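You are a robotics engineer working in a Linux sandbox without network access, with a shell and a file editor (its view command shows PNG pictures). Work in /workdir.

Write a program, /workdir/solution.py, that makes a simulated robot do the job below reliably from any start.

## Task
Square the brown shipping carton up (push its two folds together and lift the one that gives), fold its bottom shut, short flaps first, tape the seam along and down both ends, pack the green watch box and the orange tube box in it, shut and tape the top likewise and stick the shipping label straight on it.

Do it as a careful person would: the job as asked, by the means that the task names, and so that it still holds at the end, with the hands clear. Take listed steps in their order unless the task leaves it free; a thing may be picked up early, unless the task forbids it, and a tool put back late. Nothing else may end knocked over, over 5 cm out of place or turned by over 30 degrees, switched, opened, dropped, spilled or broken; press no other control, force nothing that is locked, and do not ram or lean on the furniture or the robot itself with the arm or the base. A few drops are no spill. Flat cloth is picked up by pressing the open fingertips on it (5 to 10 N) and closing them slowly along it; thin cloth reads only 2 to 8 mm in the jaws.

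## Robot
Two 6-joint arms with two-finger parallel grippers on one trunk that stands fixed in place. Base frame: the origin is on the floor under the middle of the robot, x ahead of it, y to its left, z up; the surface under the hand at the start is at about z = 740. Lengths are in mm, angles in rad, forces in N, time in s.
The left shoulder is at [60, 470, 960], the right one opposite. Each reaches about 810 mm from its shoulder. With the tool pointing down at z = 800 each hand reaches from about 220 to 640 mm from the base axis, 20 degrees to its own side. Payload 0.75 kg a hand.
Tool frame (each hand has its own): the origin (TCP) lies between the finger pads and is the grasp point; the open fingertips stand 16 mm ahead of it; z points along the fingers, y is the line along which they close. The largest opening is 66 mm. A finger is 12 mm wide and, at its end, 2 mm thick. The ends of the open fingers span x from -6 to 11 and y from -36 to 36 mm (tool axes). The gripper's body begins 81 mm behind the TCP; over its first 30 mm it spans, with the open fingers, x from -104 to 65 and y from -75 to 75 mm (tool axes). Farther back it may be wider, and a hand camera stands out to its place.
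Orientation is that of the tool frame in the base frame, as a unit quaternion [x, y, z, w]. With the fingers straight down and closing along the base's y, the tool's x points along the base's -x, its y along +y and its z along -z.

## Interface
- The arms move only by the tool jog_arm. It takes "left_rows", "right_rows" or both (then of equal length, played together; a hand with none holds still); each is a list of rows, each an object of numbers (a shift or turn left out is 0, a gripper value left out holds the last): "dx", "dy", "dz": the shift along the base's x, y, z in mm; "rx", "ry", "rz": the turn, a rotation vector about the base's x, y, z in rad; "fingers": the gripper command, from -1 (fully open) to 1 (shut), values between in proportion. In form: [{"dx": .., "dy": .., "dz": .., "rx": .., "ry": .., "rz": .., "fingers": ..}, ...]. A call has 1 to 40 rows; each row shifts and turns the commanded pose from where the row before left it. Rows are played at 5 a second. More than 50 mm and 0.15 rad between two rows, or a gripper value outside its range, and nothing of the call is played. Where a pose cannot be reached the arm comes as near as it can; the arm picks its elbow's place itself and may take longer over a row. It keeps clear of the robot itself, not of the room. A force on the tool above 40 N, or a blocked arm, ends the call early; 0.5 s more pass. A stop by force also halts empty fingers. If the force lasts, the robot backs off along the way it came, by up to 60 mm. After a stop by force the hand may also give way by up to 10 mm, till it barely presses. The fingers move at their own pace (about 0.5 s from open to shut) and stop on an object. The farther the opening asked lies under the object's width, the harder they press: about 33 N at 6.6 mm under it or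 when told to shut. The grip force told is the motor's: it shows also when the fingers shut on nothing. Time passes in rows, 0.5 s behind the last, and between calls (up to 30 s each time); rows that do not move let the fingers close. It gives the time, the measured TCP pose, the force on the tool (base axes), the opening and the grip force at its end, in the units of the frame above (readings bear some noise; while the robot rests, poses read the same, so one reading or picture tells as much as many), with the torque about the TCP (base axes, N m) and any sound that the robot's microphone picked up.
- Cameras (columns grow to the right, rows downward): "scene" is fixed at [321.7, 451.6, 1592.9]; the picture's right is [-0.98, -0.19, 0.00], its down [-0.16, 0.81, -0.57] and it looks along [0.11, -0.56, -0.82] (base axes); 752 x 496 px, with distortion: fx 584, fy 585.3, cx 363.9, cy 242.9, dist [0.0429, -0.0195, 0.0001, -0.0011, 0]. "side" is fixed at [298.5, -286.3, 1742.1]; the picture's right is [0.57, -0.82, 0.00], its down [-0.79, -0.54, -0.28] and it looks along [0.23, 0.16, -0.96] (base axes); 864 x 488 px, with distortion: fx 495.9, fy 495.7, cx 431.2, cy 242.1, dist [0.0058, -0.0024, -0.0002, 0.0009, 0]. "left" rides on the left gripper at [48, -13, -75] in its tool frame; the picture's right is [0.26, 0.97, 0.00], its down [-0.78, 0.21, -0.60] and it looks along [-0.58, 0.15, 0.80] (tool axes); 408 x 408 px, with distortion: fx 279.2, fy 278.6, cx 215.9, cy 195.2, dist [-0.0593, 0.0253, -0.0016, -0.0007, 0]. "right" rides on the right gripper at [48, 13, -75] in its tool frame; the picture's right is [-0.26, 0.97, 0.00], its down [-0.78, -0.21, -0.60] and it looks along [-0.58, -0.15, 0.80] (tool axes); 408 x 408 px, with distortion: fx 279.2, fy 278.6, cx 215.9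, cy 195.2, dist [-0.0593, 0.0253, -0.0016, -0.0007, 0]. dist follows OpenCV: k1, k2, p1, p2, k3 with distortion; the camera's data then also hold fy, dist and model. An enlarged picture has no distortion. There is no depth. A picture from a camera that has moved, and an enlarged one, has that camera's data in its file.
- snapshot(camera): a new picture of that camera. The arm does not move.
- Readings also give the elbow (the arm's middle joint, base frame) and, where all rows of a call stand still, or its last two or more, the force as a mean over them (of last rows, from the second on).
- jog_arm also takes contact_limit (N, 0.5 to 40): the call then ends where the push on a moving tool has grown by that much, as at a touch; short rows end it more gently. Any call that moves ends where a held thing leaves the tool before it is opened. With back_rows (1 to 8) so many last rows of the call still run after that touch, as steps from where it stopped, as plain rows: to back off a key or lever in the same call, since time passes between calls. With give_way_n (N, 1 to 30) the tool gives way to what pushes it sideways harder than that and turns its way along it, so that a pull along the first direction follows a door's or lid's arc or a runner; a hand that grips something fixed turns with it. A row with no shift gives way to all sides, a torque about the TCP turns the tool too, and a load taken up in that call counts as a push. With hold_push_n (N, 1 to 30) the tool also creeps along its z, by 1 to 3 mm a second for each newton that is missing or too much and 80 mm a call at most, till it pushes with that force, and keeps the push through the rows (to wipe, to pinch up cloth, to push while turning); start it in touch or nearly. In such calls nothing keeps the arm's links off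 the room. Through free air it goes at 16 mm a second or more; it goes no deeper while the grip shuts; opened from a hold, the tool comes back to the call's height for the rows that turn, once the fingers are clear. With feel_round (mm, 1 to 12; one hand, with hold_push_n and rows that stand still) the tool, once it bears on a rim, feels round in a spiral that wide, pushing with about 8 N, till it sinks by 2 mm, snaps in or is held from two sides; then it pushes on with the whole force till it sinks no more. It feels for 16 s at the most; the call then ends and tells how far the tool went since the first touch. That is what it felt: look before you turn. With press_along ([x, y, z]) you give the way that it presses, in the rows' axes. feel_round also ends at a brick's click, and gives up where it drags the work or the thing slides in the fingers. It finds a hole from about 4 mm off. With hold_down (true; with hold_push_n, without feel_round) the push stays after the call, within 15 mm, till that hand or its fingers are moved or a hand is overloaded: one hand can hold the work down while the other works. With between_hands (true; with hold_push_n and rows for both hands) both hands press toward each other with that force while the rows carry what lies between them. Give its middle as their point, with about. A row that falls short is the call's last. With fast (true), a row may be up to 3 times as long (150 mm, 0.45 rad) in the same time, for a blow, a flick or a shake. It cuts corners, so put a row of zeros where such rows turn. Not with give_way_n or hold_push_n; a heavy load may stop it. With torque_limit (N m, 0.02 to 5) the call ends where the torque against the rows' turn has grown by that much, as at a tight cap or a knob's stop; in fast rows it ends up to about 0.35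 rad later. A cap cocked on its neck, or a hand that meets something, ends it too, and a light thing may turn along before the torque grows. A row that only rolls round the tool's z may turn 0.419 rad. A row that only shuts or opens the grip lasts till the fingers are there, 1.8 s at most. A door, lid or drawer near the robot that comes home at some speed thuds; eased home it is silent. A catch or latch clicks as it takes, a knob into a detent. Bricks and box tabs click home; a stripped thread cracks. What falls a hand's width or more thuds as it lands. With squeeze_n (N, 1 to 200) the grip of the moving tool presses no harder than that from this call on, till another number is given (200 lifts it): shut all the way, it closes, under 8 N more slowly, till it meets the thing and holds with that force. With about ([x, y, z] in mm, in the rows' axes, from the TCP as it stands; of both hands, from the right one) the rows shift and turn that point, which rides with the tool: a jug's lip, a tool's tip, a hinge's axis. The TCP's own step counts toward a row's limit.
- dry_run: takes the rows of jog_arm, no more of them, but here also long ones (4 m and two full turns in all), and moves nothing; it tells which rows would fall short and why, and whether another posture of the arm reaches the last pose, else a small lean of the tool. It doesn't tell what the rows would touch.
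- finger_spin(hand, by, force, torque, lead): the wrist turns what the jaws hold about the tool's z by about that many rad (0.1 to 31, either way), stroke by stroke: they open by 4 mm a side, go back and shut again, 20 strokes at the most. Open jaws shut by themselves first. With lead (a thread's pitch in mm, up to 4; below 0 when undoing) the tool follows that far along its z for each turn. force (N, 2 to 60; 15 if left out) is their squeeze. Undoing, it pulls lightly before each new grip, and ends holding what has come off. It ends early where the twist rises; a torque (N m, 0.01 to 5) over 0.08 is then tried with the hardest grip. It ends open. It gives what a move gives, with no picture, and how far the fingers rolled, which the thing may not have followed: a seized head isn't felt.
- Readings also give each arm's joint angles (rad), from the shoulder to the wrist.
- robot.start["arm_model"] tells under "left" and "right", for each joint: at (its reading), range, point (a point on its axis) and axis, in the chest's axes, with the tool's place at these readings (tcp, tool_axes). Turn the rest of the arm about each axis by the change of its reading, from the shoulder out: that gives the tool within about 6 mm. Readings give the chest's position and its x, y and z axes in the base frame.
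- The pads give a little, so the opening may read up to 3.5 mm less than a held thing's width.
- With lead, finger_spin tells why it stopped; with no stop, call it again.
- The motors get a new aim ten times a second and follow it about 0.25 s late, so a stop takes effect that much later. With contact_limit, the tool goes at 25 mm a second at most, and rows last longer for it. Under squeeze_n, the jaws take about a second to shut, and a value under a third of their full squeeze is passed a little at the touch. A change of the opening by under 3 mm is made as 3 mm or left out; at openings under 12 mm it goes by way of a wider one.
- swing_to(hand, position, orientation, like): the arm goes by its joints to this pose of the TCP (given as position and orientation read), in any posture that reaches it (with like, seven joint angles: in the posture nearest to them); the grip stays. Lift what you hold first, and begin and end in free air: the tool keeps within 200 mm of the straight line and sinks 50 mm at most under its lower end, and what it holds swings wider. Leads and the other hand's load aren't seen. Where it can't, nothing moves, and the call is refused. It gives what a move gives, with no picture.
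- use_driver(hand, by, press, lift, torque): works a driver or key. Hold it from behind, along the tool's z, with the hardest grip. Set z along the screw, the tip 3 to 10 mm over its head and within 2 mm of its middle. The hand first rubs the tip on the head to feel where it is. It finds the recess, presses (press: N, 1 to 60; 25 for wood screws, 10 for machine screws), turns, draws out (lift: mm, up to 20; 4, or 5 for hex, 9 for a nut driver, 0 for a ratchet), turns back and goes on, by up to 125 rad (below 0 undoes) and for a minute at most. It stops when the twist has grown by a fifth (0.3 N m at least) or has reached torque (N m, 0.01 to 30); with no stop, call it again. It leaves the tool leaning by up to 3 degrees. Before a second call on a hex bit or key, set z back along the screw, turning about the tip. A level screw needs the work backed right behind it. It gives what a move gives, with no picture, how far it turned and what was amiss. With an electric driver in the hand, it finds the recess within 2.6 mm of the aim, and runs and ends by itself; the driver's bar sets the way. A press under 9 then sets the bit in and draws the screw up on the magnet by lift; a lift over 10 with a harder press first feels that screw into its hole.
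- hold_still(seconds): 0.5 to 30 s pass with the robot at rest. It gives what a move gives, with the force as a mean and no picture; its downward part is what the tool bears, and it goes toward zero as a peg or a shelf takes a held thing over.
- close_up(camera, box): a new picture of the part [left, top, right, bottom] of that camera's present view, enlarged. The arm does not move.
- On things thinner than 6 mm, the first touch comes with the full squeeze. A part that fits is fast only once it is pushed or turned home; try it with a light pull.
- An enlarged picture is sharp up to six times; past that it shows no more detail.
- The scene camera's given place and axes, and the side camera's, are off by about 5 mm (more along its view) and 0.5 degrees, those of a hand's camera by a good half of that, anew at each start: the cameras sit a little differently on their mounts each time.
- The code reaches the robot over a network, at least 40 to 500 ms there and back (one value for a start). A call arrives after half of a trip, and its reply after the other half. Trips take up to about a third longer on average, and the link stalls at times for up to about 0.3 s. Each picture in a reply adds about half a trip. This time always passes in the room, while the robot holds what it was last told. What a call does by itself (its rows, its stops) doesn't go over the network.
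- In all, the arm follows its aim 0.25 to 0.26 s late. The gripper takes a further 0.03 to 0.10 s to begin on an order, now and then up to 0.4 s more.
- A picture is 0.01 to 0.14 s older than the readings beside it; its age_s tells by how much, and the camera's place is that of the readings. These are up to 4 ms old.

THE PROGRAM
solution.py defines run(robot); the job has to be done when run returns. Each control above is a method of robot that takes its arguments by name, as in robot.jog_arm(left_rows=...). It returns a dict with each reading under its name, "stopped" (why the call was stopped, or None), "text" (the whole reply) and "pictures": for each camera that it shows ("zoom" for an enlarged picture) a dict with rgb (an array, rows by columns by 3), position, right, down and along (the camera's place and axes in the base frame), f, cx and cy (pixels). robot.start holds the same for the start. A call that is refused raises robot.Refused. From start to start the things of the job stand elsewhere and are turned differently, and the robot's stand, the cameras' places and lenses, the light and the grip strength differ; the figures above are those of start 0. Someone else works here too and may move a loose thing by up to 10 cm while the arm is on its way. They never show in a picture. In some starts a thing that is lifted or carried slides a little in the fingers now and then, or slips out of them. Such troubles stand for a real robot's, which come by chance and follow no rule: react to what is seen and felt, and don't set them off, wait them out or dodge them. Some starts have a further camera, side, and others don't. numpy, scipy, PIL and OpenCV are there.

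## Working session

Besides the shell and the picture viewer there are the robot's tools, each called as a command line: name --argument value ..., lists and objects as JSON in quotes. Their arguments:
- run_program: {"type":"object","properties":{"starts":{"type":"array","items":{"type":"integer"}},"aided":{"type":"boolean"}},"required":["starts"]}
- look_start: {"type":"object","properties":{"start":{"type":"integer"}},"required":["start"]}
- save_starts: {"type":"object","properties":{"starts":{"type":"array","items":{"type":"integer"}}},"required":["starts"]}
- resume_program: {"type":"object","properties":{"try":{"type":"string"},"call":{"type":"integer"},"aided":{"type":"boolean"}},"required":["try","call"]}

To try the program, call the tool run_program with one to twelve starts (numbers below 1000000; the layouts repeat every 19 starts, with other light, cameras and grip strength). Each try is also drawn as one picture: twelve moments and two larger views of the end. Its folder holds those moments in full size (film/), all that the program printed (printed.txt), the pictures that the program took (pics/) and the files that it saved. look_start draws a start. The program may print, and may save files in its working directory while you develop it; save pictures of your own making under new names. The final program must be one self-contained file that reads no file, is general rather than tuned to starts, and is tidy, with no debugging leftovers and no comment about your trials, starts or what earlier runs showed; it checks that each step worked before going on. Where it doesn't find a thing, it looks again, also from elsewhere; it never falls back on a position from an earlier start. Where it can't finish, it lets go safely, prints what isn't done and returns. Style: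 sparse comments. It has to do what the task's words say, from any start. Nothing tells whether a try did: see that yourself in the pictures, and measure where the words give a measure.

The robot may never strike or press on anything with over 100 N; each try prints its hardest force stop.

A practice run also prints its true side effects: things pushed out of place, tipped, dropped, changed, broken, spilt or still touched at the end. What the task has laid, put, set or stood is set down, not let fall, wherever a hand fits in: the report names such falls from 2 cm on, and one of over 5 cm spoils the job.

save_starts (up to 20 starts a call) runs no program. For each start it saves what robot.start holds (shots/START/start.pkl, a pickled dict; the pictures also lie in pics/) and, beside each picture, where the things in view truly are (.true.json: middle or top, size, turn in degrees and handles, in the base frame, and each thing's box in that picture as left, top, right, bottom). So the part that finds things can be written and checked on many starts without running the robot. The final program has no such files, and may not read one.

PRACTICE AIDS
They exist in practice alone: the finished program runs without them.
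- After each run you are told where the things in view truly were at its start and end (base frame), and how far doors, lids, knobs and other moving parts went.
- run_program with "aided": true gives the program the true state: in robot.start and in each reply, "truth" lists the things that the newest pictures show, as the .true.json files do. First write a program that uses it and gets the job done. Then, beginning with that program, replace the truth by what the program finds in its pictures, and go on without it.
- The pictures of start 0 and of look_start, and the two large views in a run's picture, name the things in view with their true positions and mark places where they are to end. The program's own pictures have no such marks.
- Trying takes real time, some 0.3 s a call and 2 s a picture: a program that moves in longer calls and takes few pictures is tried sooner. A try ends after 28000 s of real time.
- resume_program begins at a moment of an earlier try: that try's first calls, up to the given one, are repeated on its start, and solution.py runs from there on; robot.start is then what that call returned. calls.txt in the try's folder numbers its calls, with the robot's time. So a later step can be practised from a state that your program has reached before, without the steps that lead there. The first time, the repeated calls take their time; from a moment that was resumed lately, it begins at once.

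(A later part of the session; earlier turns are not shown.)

```bash
cd /workdir && cat src/70_* src/85_* dev/xjob.py dev/exp.py
```

```text
GUN_GRIP, GUN_HOLD = vec(-52, -18, -8), fork(X, 54)  # the handle's end bears on the gripper, so the gun cannot swing


def gun_pose(roller, G):
    return roller + G @ (GUN_GRIP - ROLLER), G @ GUN_HOLD


class Taping(Shutting):
    def rolling(self, x, z, tilt):
        """The hand's pose with the roller's axis at x, z over the seam."""
        return gun_pose(self.carton.at(x, 0, z), self.carton.R @ rot_y(rad(tilt)) @ rot(X * math.pi / 2))

    def wrist_crossing(self):
        """Where on the seam, and at what tilt of the gun, the wrist can pass through straight without rolling."""
        tried = []
        for x in range(-95, 71, 5):
            for tilt in range(32, 66, 3):
                before, after = (self.right.solve(*self.rolling(x, 12, tilt + s * 8), vec(0.8, 0.3, 1.5, 1, s, 1.5))[0] for s in (1, -1))
                if before[4] > 0.1 and after[4] < -0.1:
                    tried.append((abs(before[3] - after[3]) + abs(before[4] + after[4]), x, tilt, after))
        if not tried:
            raise Trouble('the seam lies badly for the tape gun')
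        return min(tried, key=lambda t: t[0])

    def over_gun(self, heights):
        """Postures above the gun's handle. The wrist is nearly straight there, so it keeps its bend."""
        right, pose = self.right, self.poses['gun']
        grip = gun_pose(on_table(pose, ROLLER + 29 * Z), rot_z(pose[2]))
        q, room = max((right.solve(*grip, vec(0, 0.3, 2, 0.5 * s, 0.5 * s, 0)) for s in (-1, 1)), key=lambda t: min(t[1], 0.1))
        if room < 0:
            raise Trouble('the tape gun is out of reach')
        return [right.shifted(q, up * Z) for up in heights]

    def take_gun(self):
        rig, right = self.rig, self.right
        self.find('gun', right, 1, 380)
        way = self.over_gun((130, 105, 80, 60, 45, 34, 24, 15, 7, 0))
        self.travel(right, way[0], OPEN)
        self.still_there('gun')
        for part in (way[1:5], way[5:]):
            rig.play({right: part})
            rig.settle(right)
        rig.go(right, grip=SHUT, rest=4)
        if not 17 < right.opening < 27:
            raise Trouble('the tape gun was missed')
        right.held = placed(GUN, -GUN_HOLD.T @ GUN_GRIP, GUN_HOLD.T)
        right.weight = 4.0, GUN_HOLD.T @ (vec(10, 0, 0) - GUN_GRIP)
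        right.tip = GUN_HOLD.T @ (ROLLER - GUN_GRIP)
        del self.things['gun']
        rig.play({right: way[::-1]})
        self.note('gun')

    def lay_tape(self):
        """Up the far wall, along the seam and down the near wall, in one strip."""
        rig, left, right, box = self.rig, self.left, self.right, self.carton
        end, top, leg = LONG / 2 + CARD + 8, CARD + 8, -52
        _, cross, tilt, beyond = self.wrist_crossing()

        def roll(x, z, tilt, push, steer=Y, **options):
            """Trims the way by what the hand lags along the steered axes."""
            p, R = self.rolling(x, z, tilt)
            rig.move({right: [(p + box.R @ (trim * steer), R)]}, loads={right: box.R @ vec(push[0], 0, push[1])}, step=6, turn=0.05, **options)
            lag = (box.at(x, 0, z) - right.point) @ box.R
            trim[:] = np.clip(trim + 0.7 * lag, -20, 20) * steer
            self.note('%d %d %d' % (x, z, tilt))
            return lag

        trim = np.zeros(3)
        self.travel(right, right.solve(*self.rolling(end + 28, leg - 10, 80), vec(0.8, 0.3, 1.5, 1, 1, 1.5))[0])
        rig.settle(right)
        rig.move({left: [(None, None)]}, loads={left: box.R @ vec(3, 0, -22)})
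        self.note('ready')
        roll(end, leg, 80, (-6, 0), Y + Z, rest=3)
        for z in (-36, -20, -5, 6):
            roll(end, z, 80, (-6, 0), Y + Z)
            if z == -36:
                rig.sounds.clear()
        roll(end - 3, top + 6, 79, (-5, 0), Y + Z)
        for up in range(6, 30, 4):
            if roll(end - 28, top + up, 76, (-3, 0), Y + 0.7 * Z)[0] > -3:
                break
        roll(70, top, np.interp(70, (cross, end), (tilt + 8, 72)), (-2, -8))
        if (right.point - box.p) @ box.R[:, 0] > 78:
            raise Trouble('the roller caught on the far corner')
        rig.move({left: [(None, None)] + [self.pressing(*spot, up, 35, *self.holding) for spot, up in ((ACROSS, 15), (ASIDE, 15), (ASIDE, 0), (ASIDE, 0))]},
                 loads={left: [0 * Z, 0 * Z, 0 * Z, 0 * Z, -18 * Z]}, step=8, rest=2)
        self.note('aside')
        for t in np.linspace(0, 1, 2 + (70 - cross) // 35)[1:]:
            x = 70 + t * (cross - 70)
            roll(x, top, np.interp(x, (cross, end), (tilt + 8, 72)), (-2, -8))
        rig.swing(right, right.solve(*self.rolling(cross, top, tilt - 8), beyond)[0])
        self.note('after')
        for x in np.linspace(cross, -100, 2 + (100 + cross) // 35)[1:]:
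            roll(x, top, min(28, tilt - 10), (-2, -7))
        for x, z, push in ((-end, top, (0, -4)), (-end - 4, 0, (3, -2)), (-end, -15, (7, -1)), (-end, -35, (7, -1)), (-end, leg, (7, -1))):
            whole = 'snap' not in rig.sounds and rig.sounds.count('rip') > 8
            roll(x, z, 28, push)
        self.note('near leg')
        self.leave(right, -25 * box.R[:, 0] - 4 * Z, -30 * box.R[:, 0] + 100 * Z)
        self.note('taped')
        return whole

    def put_gun_back(self):
        rig, right = self.rig, self.right
        way = self.over_gun((130, 110, 90, 70, 52, 37, 25, 20, 15, 10, 5, 0))
        self.travel(right, way[0])
        rig.play({right: way[1:7]})
        rig.settle(right, within=3)
        right.weight = 0.0, right.weight[1]
        rig.play({right: way[7:] + way[-1:] * 2})
        self.note('gun down')
        rig.go(right, grip=OPEN, rest=4)
        right.held = solids()
        rig.play({right: way[::-1]})
        self.lay('gun', self.poses['gun'])

    def tape_shows(self):
        for attempt in range(2):
            if attempt:
                self.watch(self.right, self.carton_points(), 350, True)
                self.seen = self.views(self.carton_points())
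            if (np.max([edge for sign in (1, -1) for edge in tape_edge(self.seen, self.carton, sign)], 0) > 0.2).all():
                return True
        return False

    def tape_shut(self):
        left, right = self.left, self.right
        for strip in range(3):
            self.bring_carton(self.place, 25)
            if self.carton.lower[LEFT] < 45 and self.carton.upper[LEFT] < 12:
                self.crease(55, {right: LEFT})
                self.see_carton(right)
            self.fold_long_flaps()
            self.hold_seam()
            self.take_gun()
            whole = self.lay_tape()
            self.put_gun_back()
            self.leave(left, 30 * Z, 70 * Z + 40 * Y)
            self.park(left)
            self.see_carton(right)
            shows = self.tape_shows()
            self.taped(whole, shows)
            if self.carton.upper.min() > 80 and whole + shows >= (1 if strip else 2):
                return
        raise Trouble('the tape does not run all along the seam')

    def taped(self, *what):
        pass


class Job(Labelling):
    def steps(self):
        def shut(end):
            return [('fold the far short flap of the ' + end, lambda: self.fold_short_flap(FAR)),
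                    ('fold the near short flap of the ' + end, lambda: self.fold_short_flap(NEAR)),
                    ('fold the long flaps of the %s and tape them' % end, self.tape_shut)]

        return [('find the things', self.survey), ('square the carton', self.square), *shut('bottom'),
                ('turn the carton over', self.turn_over), ('open its top', self.splay),
                ('pack the green box', self.pack_green), ('pack the orange box', self.pack_orange), *shut('top'),
                ('stick the label on', self.label)]

    def free(self, arm):
        """Takes a hand off the work. It keeps a box that it carries, and puts the gun back."""
        if self.carried and self.carried[0] is arm:
            if self.holds(*self.carried[:2]):
                return self.leave(arm, max(0, TABLE + 230 - arm.point[2]) * Z)
            self.carried = None
        if arm.weight[0] and arm.opening > 15:
            self.leave(arm, 60 * Z)
            return self.put_gun_back()
        arm.weight, arm.held = (0.0, arm.weight[1]), solids()
        if arm.point[2] < TABLE + 280:
            grip = {arm: max(OPEN, 1 - (arm.opening + 20) / 33)} if arm.opening > 1 and arm.squeeze > 3 else None
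            self.rig.move({arm: [(None, None)]}, grip, {arm: 0 * Z}, rest=2, squeeze_n=200)
            self.leave(arm, 15 * Z - 30 * arm.goal[1][:, 2], 70 * Z - 60 * arm.goal[1][:, 2])

    def recover(self, why):
        for arm in (self.right, self.left):
            self.free(arm)
        empty = [arm for arm in (self.left, self.right) if not len(arm.held)]
        for arm in empty:
            self.park(arm)
        if self.carton:
            self.see_carton(empty[-1])

    def persist(self, step, tries=3):
        for left in reversed(range(tries)):
            try:
                return step()
            except Trouble as why:
                self.recover(why)
                if not left:
                    raise


class Counting:
    def __init__(self, robot, n=0):
        self.robot, self.n, self.start, self.Refused = robot, n, robot.start, robot.Refused

    def __getattr__(self, name):
        f = getattr(self.robot, name)
        def call(**k):
            self.n += 1
            return f(**k)
        return call


def tblock(t, grow=0):
    return block(vec(*t['centre']), rot_z(rad(t['yaw'])), vec(*t['size']) + grow)


class Truthful:
    def note(self, tag=''):
        c = self.true_carton(False)
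        loc = (lambda a: (a.point - c.p) @ c.R) if c else (lambda a: a.point)
        if SIM: return
        print('%-10s t=%.0f' % (tag, self.rig.last['time_s']), *[v for a in (self.left, self.right) if not c or norm(loc(a)) < 330 for v in (a.name[0].upper(), np.round(loc(a)).astype(int), np.round(a.force).astype(int))], 'op %.1f' % self.right.opening,
              *((np.round(c.p).astype(int), 'yaw %.0f tilt %.0f skew %.0f' % (np.degrees(np.arctan2(c.R[1, 0], c.R[0, 0])), np.degrees(np.arccos(c.R[2, 2])), c.skew), np.round(np.nan_to_num(c.upper, nan=999)).astype(int), np.round(np.nan_to_num(c.lower, nan=999)).astype(int)) if c else (angs(), [TR['carton'].get(k) for k in ('centre', 'yaw', 'tilt')])))
        if tag in ('gripped', 'lifted', 'low', 'set', 'packed') and c:
            print('      ', *[v for n in ('green watch box', 'orange tube box') if n in TR for v in (n[:5], np.round((vec(*TR[n]['centre']) - c.p) @ c.R), TR[n]['yaw'], TR[n]['tilt'])], 'op', self.left.opening, self.rig.last['left_grip_force'])
        if tag in getattr(self, 'labels', ()):
            arm = self.left
            self.rig.zoom('scene', self.carton.at(0, 30, 20), 130)
            t = TR.get('shipping label'); print('      label', t and {k: t[k] for k in ('centre', 'yaw', 'tilt', 'size', 'foot_top_z') if k in t}, t and c and np.round((vec(*t['centre']) - c.p) @ c.R), arm.opening)
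        if tag in getattr(self, 'shots', ()):
            self.rig.look('scene')
        if tag in getattr(self, 'zooms', ()):
            for n in self.rig.fixed: self.rig.zoom(n, self.carton.p, 190)
        if self.right.weight[0] and 'handles' in TR.get('red tape gun', {}) and c:
            p, R = self.right.pose; G = R @ GUN_HOLD.T; t = TR['red tape gun']; c0 = vec(*t['centre'])
            turn = np.cross(unit(G @ vec(-93.4, -17, 0)), unit(vec(*t['handles'][0]) - c0)); roller = c0 + rot(turn) @ G @ ROLLER
            print('      roller', np.round((roller - c.p) @ c.R).astype(int), 'off in gun', np.round((roller - p - G @ (ROLLER - GUN_GRIP)) @ G).astype(int), 'turn', np.round(np.degrees(turn @ G), 1), 'T', np.round(self.rig.last['right_torque'], 1))

    def chosen(self, arm, way_for, best):
        print('  choose', arm.name, way_for.__name__, 'room %.1f' % best[0], tuple(getattr(o, '__name__', o) for o in best[1]), best[3])
        if best[0] < 8:
            things, how = self.asked; q = best[3]; T = things(*best[1]) if callable(things) else things
            for i, pose in enumerate(best[2]):
                q, room = arm.solve(*pose, q); parts = arm_solids(arm, q, np.broadcast_to(how.get('opening'), len(best[2]))[i]); k = how.get('skip', 0)
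                g = gaps(parts[k:], T); h = gaps(parts[:-2], TRUNK) - 10; j = gaps(T, parts[k:]).argmin()
                if min(g.min(), h.min(), 150 * room, 150 * (abs(q[4]) - 0.25)) < best[0] + 4 or room < 0:
                    print('     pose', i, pose[0], 'q', q, 'room %.2f' % room, 'part', g.argmin() + k, 'gap %.1f' % g.min(), 'to', T[j, :8].mean(0), 'trunk', h.argmin(), '%.1f' % h.min())

    def choose(self, arm, way_for, options, things, least=2, **how):
        self.asked = things, how
        return super().choose(arm, way_for, options, things, least, **how)

    def true_carton(self, look=True):
        if SIM: return self.carton
        if look:
            self.rig.look('scene')
        t = lambda n, k: vec(*TR['carton ' + n][k])
        try:
            f, b = vec(*TR['carton']['centre']), t('back wall', 'centre')
            down = unit(t('left wall', 'axis')); ex = unit(t('left wall', 'pivot') - t('back wall', 'pivot'))
        except KeyError:
            return None
        a = lambda n: TR.get('carton ' + n + ' flap', {}).get('now', np.nan)
        bottom, top = ([a(w + ' ' + e) for w in ('left', 'front', 'right', 'back')] for e in ('bottom', 'top'))
        if abs(down[2]) < 0.7: return None
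        R = frame(down, np.cross(down, ex)); skew = 90 - ang('left wall')
        if down[2] < 0:
            R = R * (-1, 1, -1); skew = -skew
            bottom, top = [[v[2], v[1], v[0], v[3]] for v in (top, bottom)]
        return Carton((f + b) / 2 + 53 * R[:, 2], R, skew, bottom, top)

    def dump(self, tag, views, **more):
        self.dumps = getattr(self, 'dumps', 0) + 1
        if not SIM: pickle.dump(dict(views=pack_views(views), TR=TR, things=self.things, poses=self.poses, **more), open('d%03d_%s.pkl' % (self.dumps, tag), 'wb'))

    def matched(self, name, views, pose, clear, shown, like):
        t = true_pose(name); sym = 180 if name in GOODS else 360
        print('  match %-7s' % name, np.round(pose[:2]).astype(int), '%4.0f' % np.degrees(pose[2]), 'views %d clear %.2f shown %.1f like %.2f' % (len(views), clear, shown, like),
              '' if t is None else 'err %s %.0f' % (np.round(pose[:2] - t[:2]).astype(int), (np.degrees(pose[2] - t[2]) + sym / 2) % sym - sym / 2))
        self.dump(name, views, pose=pose)

    def adjust(self, pose, sights):
        pose, mis = super().adjust(pose, sights)
        print('  calib', [n[0] for n, _, _ in sights], np.round(mis, 1).tolist())
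        if 'carton left wall' in TR or 'carton' in TR:
            GAUGE[:] = np.zeros(3), 0.0
            TR.update({n: gauged(t) for n, t in RAW.items()}); t = true_flat()
            GAUGE[1] = wrap(pose[2] - t[2]); GAUGE[0] = np.r_[pose[:2] - rot_z(GAUGE[1])[:2, :2] @ t[:2], 0]
            TR.update({n: gauged(t) for n, t in RAW.items()})
            print('  gauge', pose[:2] - t[:2], np.degrees(GAUGE[1]).round(2))
        return pose, mis

    def see_raised_flap(self):
        if SIM:
            self.n_flap = getattr(self, 'n_flap', -44) + 44; return self.poses['flat'], self.n_flap
        pose, a = super().see_raised_flap()
        print('  flap', a, 'true', -TR.get('carton back bottom flap', {}).get('now', 0))
        self.dump('flap', self.seen, pose=pose)
        return pose, a

    def recover(self, why):
        print('TROUBLE', why); self.note('trouble')
        if SIM: raise why
        return super().recover(why)

    def planned(self, what):
        print('  planned', what)

    def survey(self):
        if not SIM:
            super().survey(); print('  edge', self.edge); return
        self.edge = LAYOUT['edge']; self.floors = dict(green=9, orange=9)
        self.things = {'table': solids(corners((180, 1100), (-900, 900), (300, TABLE)))}
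        for n, p in LAYOUT['poses'].items(): self.lay(n, p)
        self.park(self.left); self.park(self.right)

    def still_there(self, name):
        return self.poses[name] if SIM else super().still_there(name)

    def find(self, name, arm, first=0, distance=340):
        if not SIM: return super().find(name, arm, first, distance)
        self.lay(name, self.poses[name])
        if first: self.watch(arm, self.things[name][:, :8].reshape(-1, 3), distance)
        return self.poses[name]

    def carton_still_there(self):
        if not SIM: super().carton_still_there()

    def tape_shows(self):
        return SIM or super().tape_shows()

    def label_askew(self):
        return 0 if SIM else super().label_askew()

    def lay_tape(self):
        return super().lay_tape() or SIM

    def see_inside(self, name):
        if SIM: return vec(0, -12, 0)
        spot = super().see_inside(name); print('  inside', name, spot); return spot

    def see_carton(self, arm, bends=True):
        if SIM: return self.watch(arm, self.carton_points(), 400)
        prior, ok = self.carton, True
        try:
            super().see_carton(arm, bends)
        except Trouble:
            if not (CRUTCH and self.true_carton(False)): raise
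            ok = False
        c = self.true_carton(False)
        if c:
            c.upper = np.where(np.isnan(c.upper), self.carton.upper, c.upper)
            if not ok or norm((c.pose - self.carton.pose) * (1, 1, 100)) > 7 or abs(c.upper - self.carton.upper).max() > 14 or abs(c.skew - self.carton.skew) > 5:
                print('  VISION FAIL')
                if CRUTCH: self.carton = prior.moved(c.pose).but(skew=c.skew, upper=c.upper)
        self.note('seen')

    def fitted(self, box, clear, shown, arm):
        c = self.true_carton(False)
        print('  fit%s views %d clear %.2f shown %.1f' % (' ' if arm else '?', len(self.seen), clear, shown),
              *(('err', np.round(box.p - c.p).astype(int), '%.0f skew %.0f' % (np.degrees(wrap(box.yaw - c.yaw)), box.skew - c.skew), np.round(np.nan_to_num(box.upper - c.upper)).astype(int)) if c else (box.pose, box.skew, box.upper)))
        self.dump('carton', self.seen, prior=self.carton.__dict__, true=c and c.__dict__, arm=bool(arm))

    def taped(self, *what):
        print('  TAPE', what)


CRUTCH = False
SIM = NO_SIDE = False


def freeze(v):
    if isinstance(v, Carton): return ('Carton', v.__dict__)
    if isinstance(v, Camera): return ('Camera', {k: x for k, x in v.__dict__.items() if k not in ('rgb', 'given')}, v.rgb.shape)
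    if isinstance(v, Arm): return ('Arm', v.name)
    if isinstance(v, tuple) and v and isinstance(v[0], Arm): return None
    return v


def thaw(v, rig):
    if isinstance(v, tuple) and v and isinstance(v[0], str):
        if v[0] == 'Carton': return Carton(**v[1])
        if v[0] == 'Arm': return rig.arms[v[1]]
        if v[0] == 'Camera':
            cam = Camera.__new__(Camera); cam.__dict__.update(v[1]); cam.rgb = np.zeros(v[2], np.uint8); return cam
    return v


def xrun(robot, cls, stages, state=None):
    """Runs the stages, with a checkpoint after each."""
    if NO_SIDE and 'side' in robot.start.get('pictures', {}): del robot.start['pictures']['side']
    robot = Counting(robot)
    job = cls(robot); rig = job.rig; JOBS.append(job)
    done = []
    if state:
        d = pickle.loads(zlib.decompress(state))
        robot.n, done = d['n'], d['done']
        RAW.update(d['RAW']); GAUGE[:] = d['GAUGE']; TR.update({n: gauged(t) for n, t in RAW.items()})
        for h, a in rig.arms.items():
            a.__dict__.update({k: thaw(v, rig) for k, v in d['arms'][h].items()}); a.read(robot.start) if not SIM else None
        rig.fixed_err = d['fixed_err']; rig.fixed = {n: thaw(c, rig) for n, c in d['fixed'].items()}
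        for k, v in d['job'].items(): setattr(job, k, thaw(v, rig))
        if SIM:
            for a in rig.arms.values(): robot.robot.sync(a)
    rig.heard(robot.start)
    for i, (name, step) in enumerate(job.steps()[:stages]):
        if i < len(done): continue
        print('==', i, name, 't=%.0f' % rig.last['time_s'], 'calls', robot.n, 'cpu %.0f' % time.process_time())
        try:
            job.persist(step)
        except Trouble as e:
            print('GAVE UP', e); job.note('trouble')
            if SIM: raise
            return job
        done.append(name)
        plain = {k: freeze(v) for k, v in job.__dict__.items() if k not in ('rig', 'left', 'right', 'shots', 'asked', 'seen')}
        d = dict(n=robot.n, done=done, RAW=RAW, GAUGE=GAUGE, arms={h: {k: freeze(v) for k, v in a.__dict__.items()} for h, a in rig.arms.items()}, fixed_err=rig.fixed_err, job=plain,
                 fixed={n: freeze(c) for n, c in rig.fixed.items()})
        open('ck%02d.pkl' % i, 'wb').write(zlib.compress(pickle.dumps(d)))
    print('== end t=%.0f' % rig.last['time_s'], 'calls', robot.n, 'cpu %.0f' % time.process_time())
    return job
class Dev(Truthful, Job):
    labels = ('laying',)


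def run(robot):
    xrun(robot, Dev, 99, STATE)
```

```bash
cd /workdir && cat src/65_* src/75_* && cat dev/ed.py
```

```text
ACROSS, ASIDE = (-8, -22), (8, 50)  # where the left fingertip holds the shut flaps, before and after the first tape is on


class Shutting(Squaring):
    def crease(self, bend, sides):
        """Bends flaps in or out; sides: arm -> side. The back of a finger bears on the flap's edge, so the push is nearly upright."""
        rig, box = self.rig, self.carton
        sense, slope, beyond, ways = np.sign(bend), 15, 24, {}
        angles = np.r_[np.linspace(0, sense * min(abs(bend), 90 - slope), 7), np.linspace(90, bend, 4) if bend > 90 else []]
        for arm, side in sides.items():
            _, along, out, _ = box.hinge(side)

            def fold(lean, flip, aside):
                way, R0 = [], rot(rad(lean) * pointing(sense * out, slope - 90)) @ chisel(sense * out, WEDGE + slope, flip)
                R1 = rot(rad(0.7 * lean) * out) @ chisel(out, 90, flip)
                ahead = R0 @ vec(0, flip * math.sin(rad(WEDGE)), math.cos(rad(WEDGE))) * beyond
                for a in sense * np.maximum(sense * angles, sense * box.upper[side]):
                    past = max(0, a - 90 + slope)
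                    edge = box.on_flap(side, a, FLAP, aside, CARD * (sense > 0))[0]
                    way.append(with_point(vec(0, -2 * flip, 16), edge + rot(-rad(past) * along) @ ahead, rot(past / 50 * unrot(R1 @ R0.T)) @ R0))
                return [(way[0][0] + 20 * Z, R0)] + way

            sign = -1 if side == NEAR else 1
            options = [(sign * l, f, sign * y) for l in (0, 15, 30, -15) for y in (0, -12, 12, -24) for f in (1, -1)]
            others = np.delete(box.panels(), [side, 4 + side], 0)
            _, ways[arm], q = self.choose(arm, fold, options, self.around(arm, ('carton',), [others]), -4, opening=0)
            arm.tip = TIP
            self.travel(arm, q, SHUT)
        self.carton_still_there()
        rig.settle(*sides)
        rig.move({arm: way[1:2] for arm, way in ways.items()}, step=7)
        for i, a in enumerate(angles):
            rig.move({arm: [way[1 + i]] for arm, way in ways.items()}, loads=dict.fromkeys(sides, -np.interp(abs(a), (22, 50), (22, 4)) * Z), step=5, rest=2 * (i == 0))
            self.note('fold %d' % a)
        rig.move({arm: way[-2:-5:-1] for arm, way in ways.items()}, loads=dict.fromkeys(sides, 0 * Z), step=12)
        for arm, side in sides.items():
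            self.leave(arm, 30 * Z, 70 * Z)
            box.upper[side] = 0.55 * (bend - 11 * sense)
        box.skew *= 0.4
        self.note('creased')

    def nip(self, side):
        """Squeezes a folded short flap against its wall."""
        rig, right, box = self.rig, self.right, self.carton
        hinge, along, out, _ = box.hinge(side)

        def straddle(lean, flip, aside):
            R = rot(rad(lean) * out) @ frame(-Z, flip * out)
            return [with_point(TIP, hinge + aside * along + x * out + z * Z, R) for x, z in ((-22, 55), (-24, -34), (-3, -34))]

        sign = 1 if side == FAR else -1
        options = [(sign * l, f, sign * y) for l in (18, 26, 10, 0) for y in (0, -12, 12) for f in (1, -1)]
        others = np.delete(box.panels(), [side, 4 + side], 0)
        option, way, q = self.choose(right, straddle, options, self.around(right, ('carton',), [others]), -4, opening=[60, 60, 14])
        self.travel(right, q, 1 - 60 / 33)
        self.carton_still_there()
        rig.settle(right)
        rig.move({right: way[1:2]}, loads={right: -3 * Z}, step=10)
        self.note('astride')
        for t in (0.33, 0.66, 1):
            rig.move({right: [(way[1][0] + t * (way[2][0] - way[1][0]), None)]}, {right: 1 - (60 - 48 * t) / 33}, step=4, squeeze_n=14, rest=2)
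            self.note('nip %.1f' % t)
        rig.move({right: way[1:2]}, {right: 1 - 60 / 33}, {right: 0 * Z}, step=8, squeeze_n=200)
        rig.move({right: way[:1]}, step=15)
        box.upper[side] = 92
        self.note('nipped')

    def fold_long_flaps(self):
        """The hands push the long flaps against each other, so that the carton stays put."""
        rig, left, right, box = self.rig, self.left, self.right, self.carton
        sides, r = {left: LEFT, right: RIGHT}, 54
        start = box.upper[[LEFT, RIGHT]]
        even = max(45, start.max())
        bends = np.linspace(0, even - start.min(), 9)
        angles = np.vstack([np.minimum(start + bends[:, None], even), np.linspace((even, even), (90, 90), 5)[1:]]).T
        ways, loads = {}, {}
        for (arm, side), turning in zip(sides.items(), angles):
            sign = 1 if arm is left else -1

            def push(heading, flip):
                way = [with_point(TIP, box.on_flap(side, a, r, 8 if arm is left else 22, CARD + off)[0],
                                  chisel(box.heading(-sign * (90 - heading)), np.clip(a + 48, 8, 35 if arm is left else 42), flip))
                       for a, off in [(turning[0], 22)] + [(a, 1) for a in turning]]
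                return way + [self.pressing(x, y, up, 35, heading, flip) for x, y in (ACROSS, ASIDE) for up in (0, 20) if arm is left]

            option, ways[arm], q = self.choose(arm, push, [(h, f) for h in ((12, 25, 0) if arm is left else (0, -12, 12)) for f in (1, -1)],
                                               self.around(arm, ('carton', 'arm')), opening=0)
            loads[arm] = [-box.on_flap(side, a, 0)[1] * min(260, 20 + 7 * (a - turning[0])) / r for a in turning]
            arm.tip = TIP
            self.travel(arm, q, SHUT)
            if arm is left:
                self.holding = option
        self.carton_still_there()
        rig.settle(left, right)
        for i in range(len(angles[0])):
            rig.move({arm: [way[1 + i]] for arm, way in ways.items()}, loads={arm: f[i] for arm, f in loads.items()}, step=8)
            self.note('fold %d %d' % tuple(angles[:, i]))
        rig.move({left: [(None, None)], right: [(None, None)]}, loads={left: -6 * Z, right: -10 * Z}, rest=2)
        box.upper[[LEFT, RIGHT]] = 90
        self.note('folded')
        if max(left.point[2], right.point[2]) > box.p[2] + 22:
            raise Trouble('the long flaps did not go down')

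    def pressing(self, x, y, up, pitch, heading, flip):
        return with_point(TIP, self.carton.at(x, y, CARD + 2 + up), chisel(self.carton.heading(heading - 90), pitch, flip))

    def hold_seam(self):
        """The back of the left finger slides across the seam and holds both flaps."""
        way = [self.pressing(ACROSS[0], y, up, pitch, *self.holding) for y, up, pitch in ((15, 4, 31), (ACROSS[1], 4, 31), (ACROSS[1], 0, 35))]
        self.rig.move({self.left: way}, loads={self.left: [-5 * Z, -5 * Z, -14 * Z]}, step=6, rest=2)
        self.note('palm')
        self.leave(self.right, 20 * Z, 60 * Z - 60 * self.carton.R[:, 1])
        self.see_carton(self.right)
        if self.carton.upper.min() < 72:
            raise Trouble('the flaps are not shut')

    def fold_short_flap(self, side):
        """Bent far enough, the flap stays lying flat."""
        right = self.right
        if self.carton.upper[side] < 48:
            self.bring_carton(self.place, 20)
            self.crease(125, {right: side})
            self.see_carton(right)
        if 40 < self.carton.upper[side] < 82:
            self.nip(side)
            self.see_carton(right)
        if self.carton.upper[side] < 76:
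            raise Trouble('a short flap does not lie flat')

    def splay(self):
        """Both long flaps at once, so that the carton does not tip."""
        if self.carton.upper[[LEFT, RIGHT]].max() > -22:
            self.crease(-80, {self.left: LEFT, self.right: RIGHT})
            self.park(self.left)
            self.see_carton(self.right)
        if self.carton.upper[[LEFT, RIGHT]].max() > -18:
            raise Trouble('the long flaps do not stay apart')


INSIDE = 6  # the height of the carton's floor


class Packing(Taping):
    def quarter_roll(self, middle, R0, first, sense):
        """Both hands press their open fingertips on the long walls and roll the carton onto its next face."""
        rig, left, right = self.rig, self.left, self.right
        half = vec(LONG / 2 + CARD, SHORT / 2 + CARD, (HEIGHT + FLAP + CARD) / 2)
        goal, turn = vec(*self.place[:2], 0), wrap(self.place[2] - math.atan2(R0[1, 0], R0[0, 0]))
        steps = [(0, 0, 32), (0, 0, 1)] + [(t, 18, 1) for t in np.linspace(0, 1, 7)] + [(1, 0, 1), (1, 0, 32)]

        def roll(side):
            way = []
            for t, up, off in steps:
                angle = (t + (not first)) * math.pi / 2
                R = rot_z(t * turn) @ R0 @ rot_y(sense * angle)
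                centre = (middle + t * (goal - middle)) * (1, 1, 0) + (TABLE + abs(R[2]) @ half + up) * Z
                a = rad(8) * math.cos(angle)
                hand = frame(R @ vec(0, -side * math.cos(a), -math.sin(a)), R[:, 0] * (side if first else -side))
                way.append(with_point(TIP, centre + R @ vec(-35 * sense, side * (half[1] + off), 45 if first else -24), hand))
            return way

        ways = {left: roll(1), right: roll(-1)}
        for arm, way in ways.items():
            arm.tip = TIP
            self.travel(arm, self.choose(arm, lambda: way, [()], self.around(arm, ('carton', 'bulk', 'arm')), opening=66)[2], OPEN)
        if first:
            self.carton_still_there()
        rig.settle(left, right)

        def part(i, j, squeeze, **options):
            rig.move({arm: way[i:j] for arm, way in ways.items()}, loads={left: -squeeze * R0[:, 1], right: squeeze * R0[:, 1]}, **options)

        part(1, 2, 0, step=8)
        part(1, 2, 10, rest=3)
        self.note('squeezed')
        part(2, -2, 10, step=12)
        self.note('over')
        part(-2, -1, 10, step=5, rest=2)
        self.note('down')
        part(-2, -1, 0, rest=3)
        part(-1, None, 0, step=10)
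        self.things['bulk'] = block(goal + (TABLE + 108) * Z, rot_z(self.place[2]), (186, 157, 217))

    def turn_over(self):
        box, (x, y, yaw) = self.carton, self.place
        self.quarter_roll(box.p, box.R, True, 1)
        self.carton = None
        self.quarter_roll(vec(x, y, 0), rot_z(yaw), False, 1)
        del self.things['bulk']
        self.carton = Carton(vec(x, y, TABLE + HEIGHT + 2), rot_z(yaw), 0, (0, 0, 0, 0), (90, 90, 90, 90))
        self.note('turned')
        self.park(self.left)
        self.see_carton(self.right)

    def grips(self, name, tilts):
        """Ways to hold a box by its long sides, as poses in its own frame, the better ones first."""
        for along, cost in ((-12, 0), (0, 0), (12, 2), (-20, 4)):
            for tilt in tilts:
                yield with_point(TIP, vec(along, 0, GOODS[name][2] / 2 - 15), fork(-X, 90 - tilt)), cost

    def plan_packing(self, name, floor, spots):
        """The arm and its grip, and where the carton is to stand while it takes the box and while it sets it down."""
        cartons, best = [self.carton] + [self.carton.moved(place) for place in self.free_places()], (-99, None)
        for arm in (self.left, self.right):
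            for grip, cost in self.grips(name, (18, 24, 12, 6)):
                if best[0] > 7 - cost:
                    break
                takes = [min(10, self.taking(arm, name, grip, carton)[0]) for carton in cartons]
                if max(takes) < 0:
                    continue
                for j, under in enumerate(cartons):
                    put = self.putting(arm, name, grip, under, floor, spots(arm))[0]
                    for i, take in enumerate(takes):
                        worth = min(take, put) - cost - 3 * (i > 0) - 3 * (i != j) - 0.1 * (i + j)
                        if min(take, put) >= 0 and worth > best[0] and (i == j or (arm is self.left and j > 0)):
                            best = worth, (arm, grip, cartons[i], under)
        self.planned((name, round(best[0], 1), best[1] and (best[1][0].name, best[1][1][0], best[1][1][1][:, 2], best[1][2].pose, best[1][3].pose)))
        return best[1]

    def taking(self, arm, name, grip, carton):
        pose, things = self.poses[name], self.around(arm, (name, 'arm', 'carton'), [carton.panels()])
        centre = on_table(pose, (self.floors[name] + GOODS[name][2] / 2) * Z)
        ways = [[(centre + B @ grip[0] + up * Z, B @ grip[1]) for up in (75, 40, 0)] for B in (rot_z(pose[2]), rot_z(pose[2] + math.pi))]
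        return max(((*self.rate(arm, way, things, min(66, GOODS[name][1] + 14)), way) for way in ways), key=lambda t: t[0])

    def putting(self, arm, name, grip, carton, floor, spots):
        size, held, tried = GOODS[name], arm.held, []
        arm.held = placed(block(np.zeros(3), np.eye(3), size), -grip[1].T @ grip[0], grip[1].T)
        for x, y, yaw in spots:
            centre, B = carton.at(x, y, 0) * (1, 1, 0) + (floor + size[2] / 2) * Z, carton.R @ rot_z(rad(yaw))
            way = [(centre + B @ grip[0] + up * Z, B @ grip[1]) for up in (945 - floor, 60, 0)]
            tried.append((*self.rate(arm, way, carton.panels()[:8], size[1] + 6, enough=10), way, arm.held))
        arm.held = held
        return max(tried, key=lambda t: t[0])

    def holds(self, arm, name):
        return abs(arm.opening - GOODS[name][1] + 1.5) < 4

    def check_grip(self, arm, name):
        if not self.holds(arm, name):
            raise Trouble('the %s box is not in the hand' % name)

    def grasp(self, arm, name, grip):
        rig = self.rig
        arm.tip = np.zeros(3)
        _, q, way = self.taking(arm, name, grip, self.carton)
        self.travel(arm, q, max(OPEN, 1 - (GOODS[name][1] + 14) / 33))
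        self.still_there(name)
        for pose in way[1:]:
            rig.move({arm: [pose]}, step=12)
            rig.settle(arm)
        rig.go(arm, grip=SHUT, rest=7, squeeze_n=10)
        self.note('gripped')
        self.check_grip(arm, name)
        self.hold(arm, self.things.pop(name))
        self.carried = arm, name, way
        return way

    def set_down(self, arm, name, way):
        """Lowers the held box to the last of these poses, and comes back without it."""
        rig = self.rig
        rig.move({arm: way[:-1]}, step=15)
        rig.settle(arm)
        rig.move({arm: [(way[-1][0] + 12 * Z, way[-1][1])]}, step=10)
        self.note('low')
        rig.move({arm: [(way[-1][0] - 4 * Z, None)]}, step=3, rest=2)
        self.note('set')
        rig.go(arm, grip=1 - (GOODS[name][1] + 8) / 33, rest=3, squeeze_n=200)
        arm.held, self.carried = solids(), None
        rig.move({arm: way[-2::-1]}, step=15)
        self.note('packed')

    def pull_clear(self, name, more=solids()):
        """Sets a box that is hemmed in down where there is more room round it."""
        tried = [(self.taking(arm, name, grip, self.carton)[0] - cost, arm, grip) for arm in (self.left, self.right) for grip, cost in self.grips(name, (32, 18, 0))]
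        room, arm, grip = max(tried, key=lambda t: t[0])
        if room < -6:
            raise Trouble('no hand can take the %s box' % name)
        board, raised = self.things['board'], self.floors[name] > 0
        others = np.concatenate([self.around(arm, (name, 'table', 'arm') + ('board',) * raised), more])
        _, q, way = self.taking(arm, name, grip, self.carton)

        def worth(d):
            middle = on_table(self.poses[name], 5 * Z) + d
            if middle[0] < self.edge + 50 or arm.trace([(p + d, R) for p, R in way], q)[0] < 0.03:
                return -99
            if raised and gaps(block(middle, np.eye(3), (4, 4, 4)), board)[0] > 0:
                return -99
            return gaps(placed(self.things[name], d, np.eye(3)), others)[0] - 0.15 * norm(d)

        d = max(grid((-90, 90), (-90, 90), 0, 15), key=worth)
        self.planned(('pull', name, round(room), d))
        self.grasp(arm, name, grip)
        self.set_down(arm, name, [(way[-1][0] + shift, way[-1][1]) for shift in (14 * Z, d + 14 * Z, d)])
        self.leave(arm, 60 * Z)
        self.lay(name, self.poses[name] + d)

    def see_inside(self, name):
        """The box's place in the carton's frame, or None if it is not in there."""
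        self.see_carton(self.right)
        box = self.carton
        for attempt in range(2):
            points = box.p + grid((-70, 70), (-40, 40), -50, 35) @ box.R.T
            self.watch(self.right, points, 300, attempt > 0, steep=True)
            views, fits = self.views(points), []
            for floor in {INSIDE, INSIDE + GOODS['green'][2] * (name == 'orange')}:
                model, above = box_model(name, floor), box.panels()[:8]
                above[:, :8, 2] = np.maximum(above[:, :8, 2], TABLE + floor + GOODS[name][2])
                shown = [view.without(above) for view in views]
                pose, clear, _ = model.fit(shown, model.search(shown, box.p - (85, 55, 0), box.p + (85, 55, 0), 9, np.radians(range(0, 360, 15))))
                like = model.resemblance(shown, pose)
                self.matched(name, shown, pose, clear, _, like)
                fits += [(like * clear, pose)] * int(like > 0.3 and clear > 0.25)
            if fits:
                return (on_table(max(fits, key=lambda fit: fit[0])[1], 0 * Z) - box.p) @ box.R
        return None

    def pick(self, name, floor, spots):
        for _ in range(3):
            self.park(self.right)
            self.find(name, self.left, 1, 280)
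            self.park(self.left)
            plan = self.plan_packing(name, floor, spots)
            if plan:
                break
            self.pull_clear(name)
        else:
            raise Trouble('no hand can put the %s box into the carton' % name)
        arm, self.grip, aside, under = plan
        self.under = None if under is aside else under.pose
        self.bring_carton(aside.pose)
        way = self.grasp(arm, name, self.grip)
        self.tried.add(name)
        self.rig.move({arm: way[:1]}, step=15, rest=3)
        self.note('lifted')

    def pack(self, name, floor, spots):
        if not self.carried:
            spot = self.see_inside(name) if name in self.tried else None
            if spot is not None:
                return spot
            self.pick(name, floor, spots)
        arm = self.carried[0]
        self.check_grip(arm, name)
        if self.under is not None:
            self.travel(arm, arm.solve(vec(340, 260, 980), arm.goal[1])[0])
            self.check_grip(arm, name)
            self.bring_carton(self.under)
        room, q, way, arm.held = self.putting(arm, name, self.grip, self.carton, floor, spots(arm))
        if room < -4:
            self.under = self.under if self.under is not None or arm is self.right else self.free_places()[0]
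            raise Trouble('the %s box does not go in' % name)
        self.travel(arm, q)
        self.check_grip(arm, name)
        self.carton_still_there()
        self.rig.settle(arm)
        self.set_down(arm, name, way)
        self.park(self.left)
        spot = self.see_inside(name)
        if spot is None:
            raise Trouble('the %s box is not in the carton' % name)
        return spot

    def free_places(self):
        """Places for the carton, from as near to the left arm as the things allow towards the right."""
        things, places = np.concatenate([s for name, s in self.things.items() if name != 'table']), []
        for x in (max(self.edge + 115, 370), max(self.edge + 80, 305)):
            ys = [y for y in range(-50, -330, -5) if gaps(block(vec(x, y, TABLE + 50), np.eye(3), (217, 157, 90)), things)[0] > 12]
            places += [(x, y, 0.0) for y in (ys[:1] if places else ys[::9][:4])]
        return places

    def packed(self, name):
        self.things.pop(name, None)
        self.poses.pop(name, None)

    def pack_green(self):
        """The boxes go one on the other in the middle, where the short flaps pass them."""
        self.stack = self.pack('green', TABLE + INSIDE, lambda arm: [(x, y * arm.side, yaw * arm.side) for yaw in (90, 105) for y in (-17, -8) for x in (0, -6)])
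        self.packed('green')

    def pack_orange(self):
        x, y, _ = self.stack
        self.pack('orange', TABLE + INSIDE + GOODS['green'][2], lambda arm: [(x, np.clip(y, -8, 8), 90 * arm.side)])
        self.packed('orange')
        self.choose_place()
def sub(f,a,b,n=1):
    import glob
    f=glob.glob('/workdir/src/%s*'%f)[0] if f[0].isdigit() else '/workdir/'+f
    s=open(f).read(); assert a in s,(f,a); open(f,'w').write(s.replace(a,b) if n==0 else s.replace(a,b,n))
def between(f,a,b,new):
    import glob
    f=glob.glob('/workdir/src/%s*'%f)[0] if f[0].isdigit() else '/workdir/'+f
    s=open(f).read(); i=s.index(a); j=len(s) if b is None else s.index(b,i+1); open(f,'w').write(s[:i]+new+s[j:])
```

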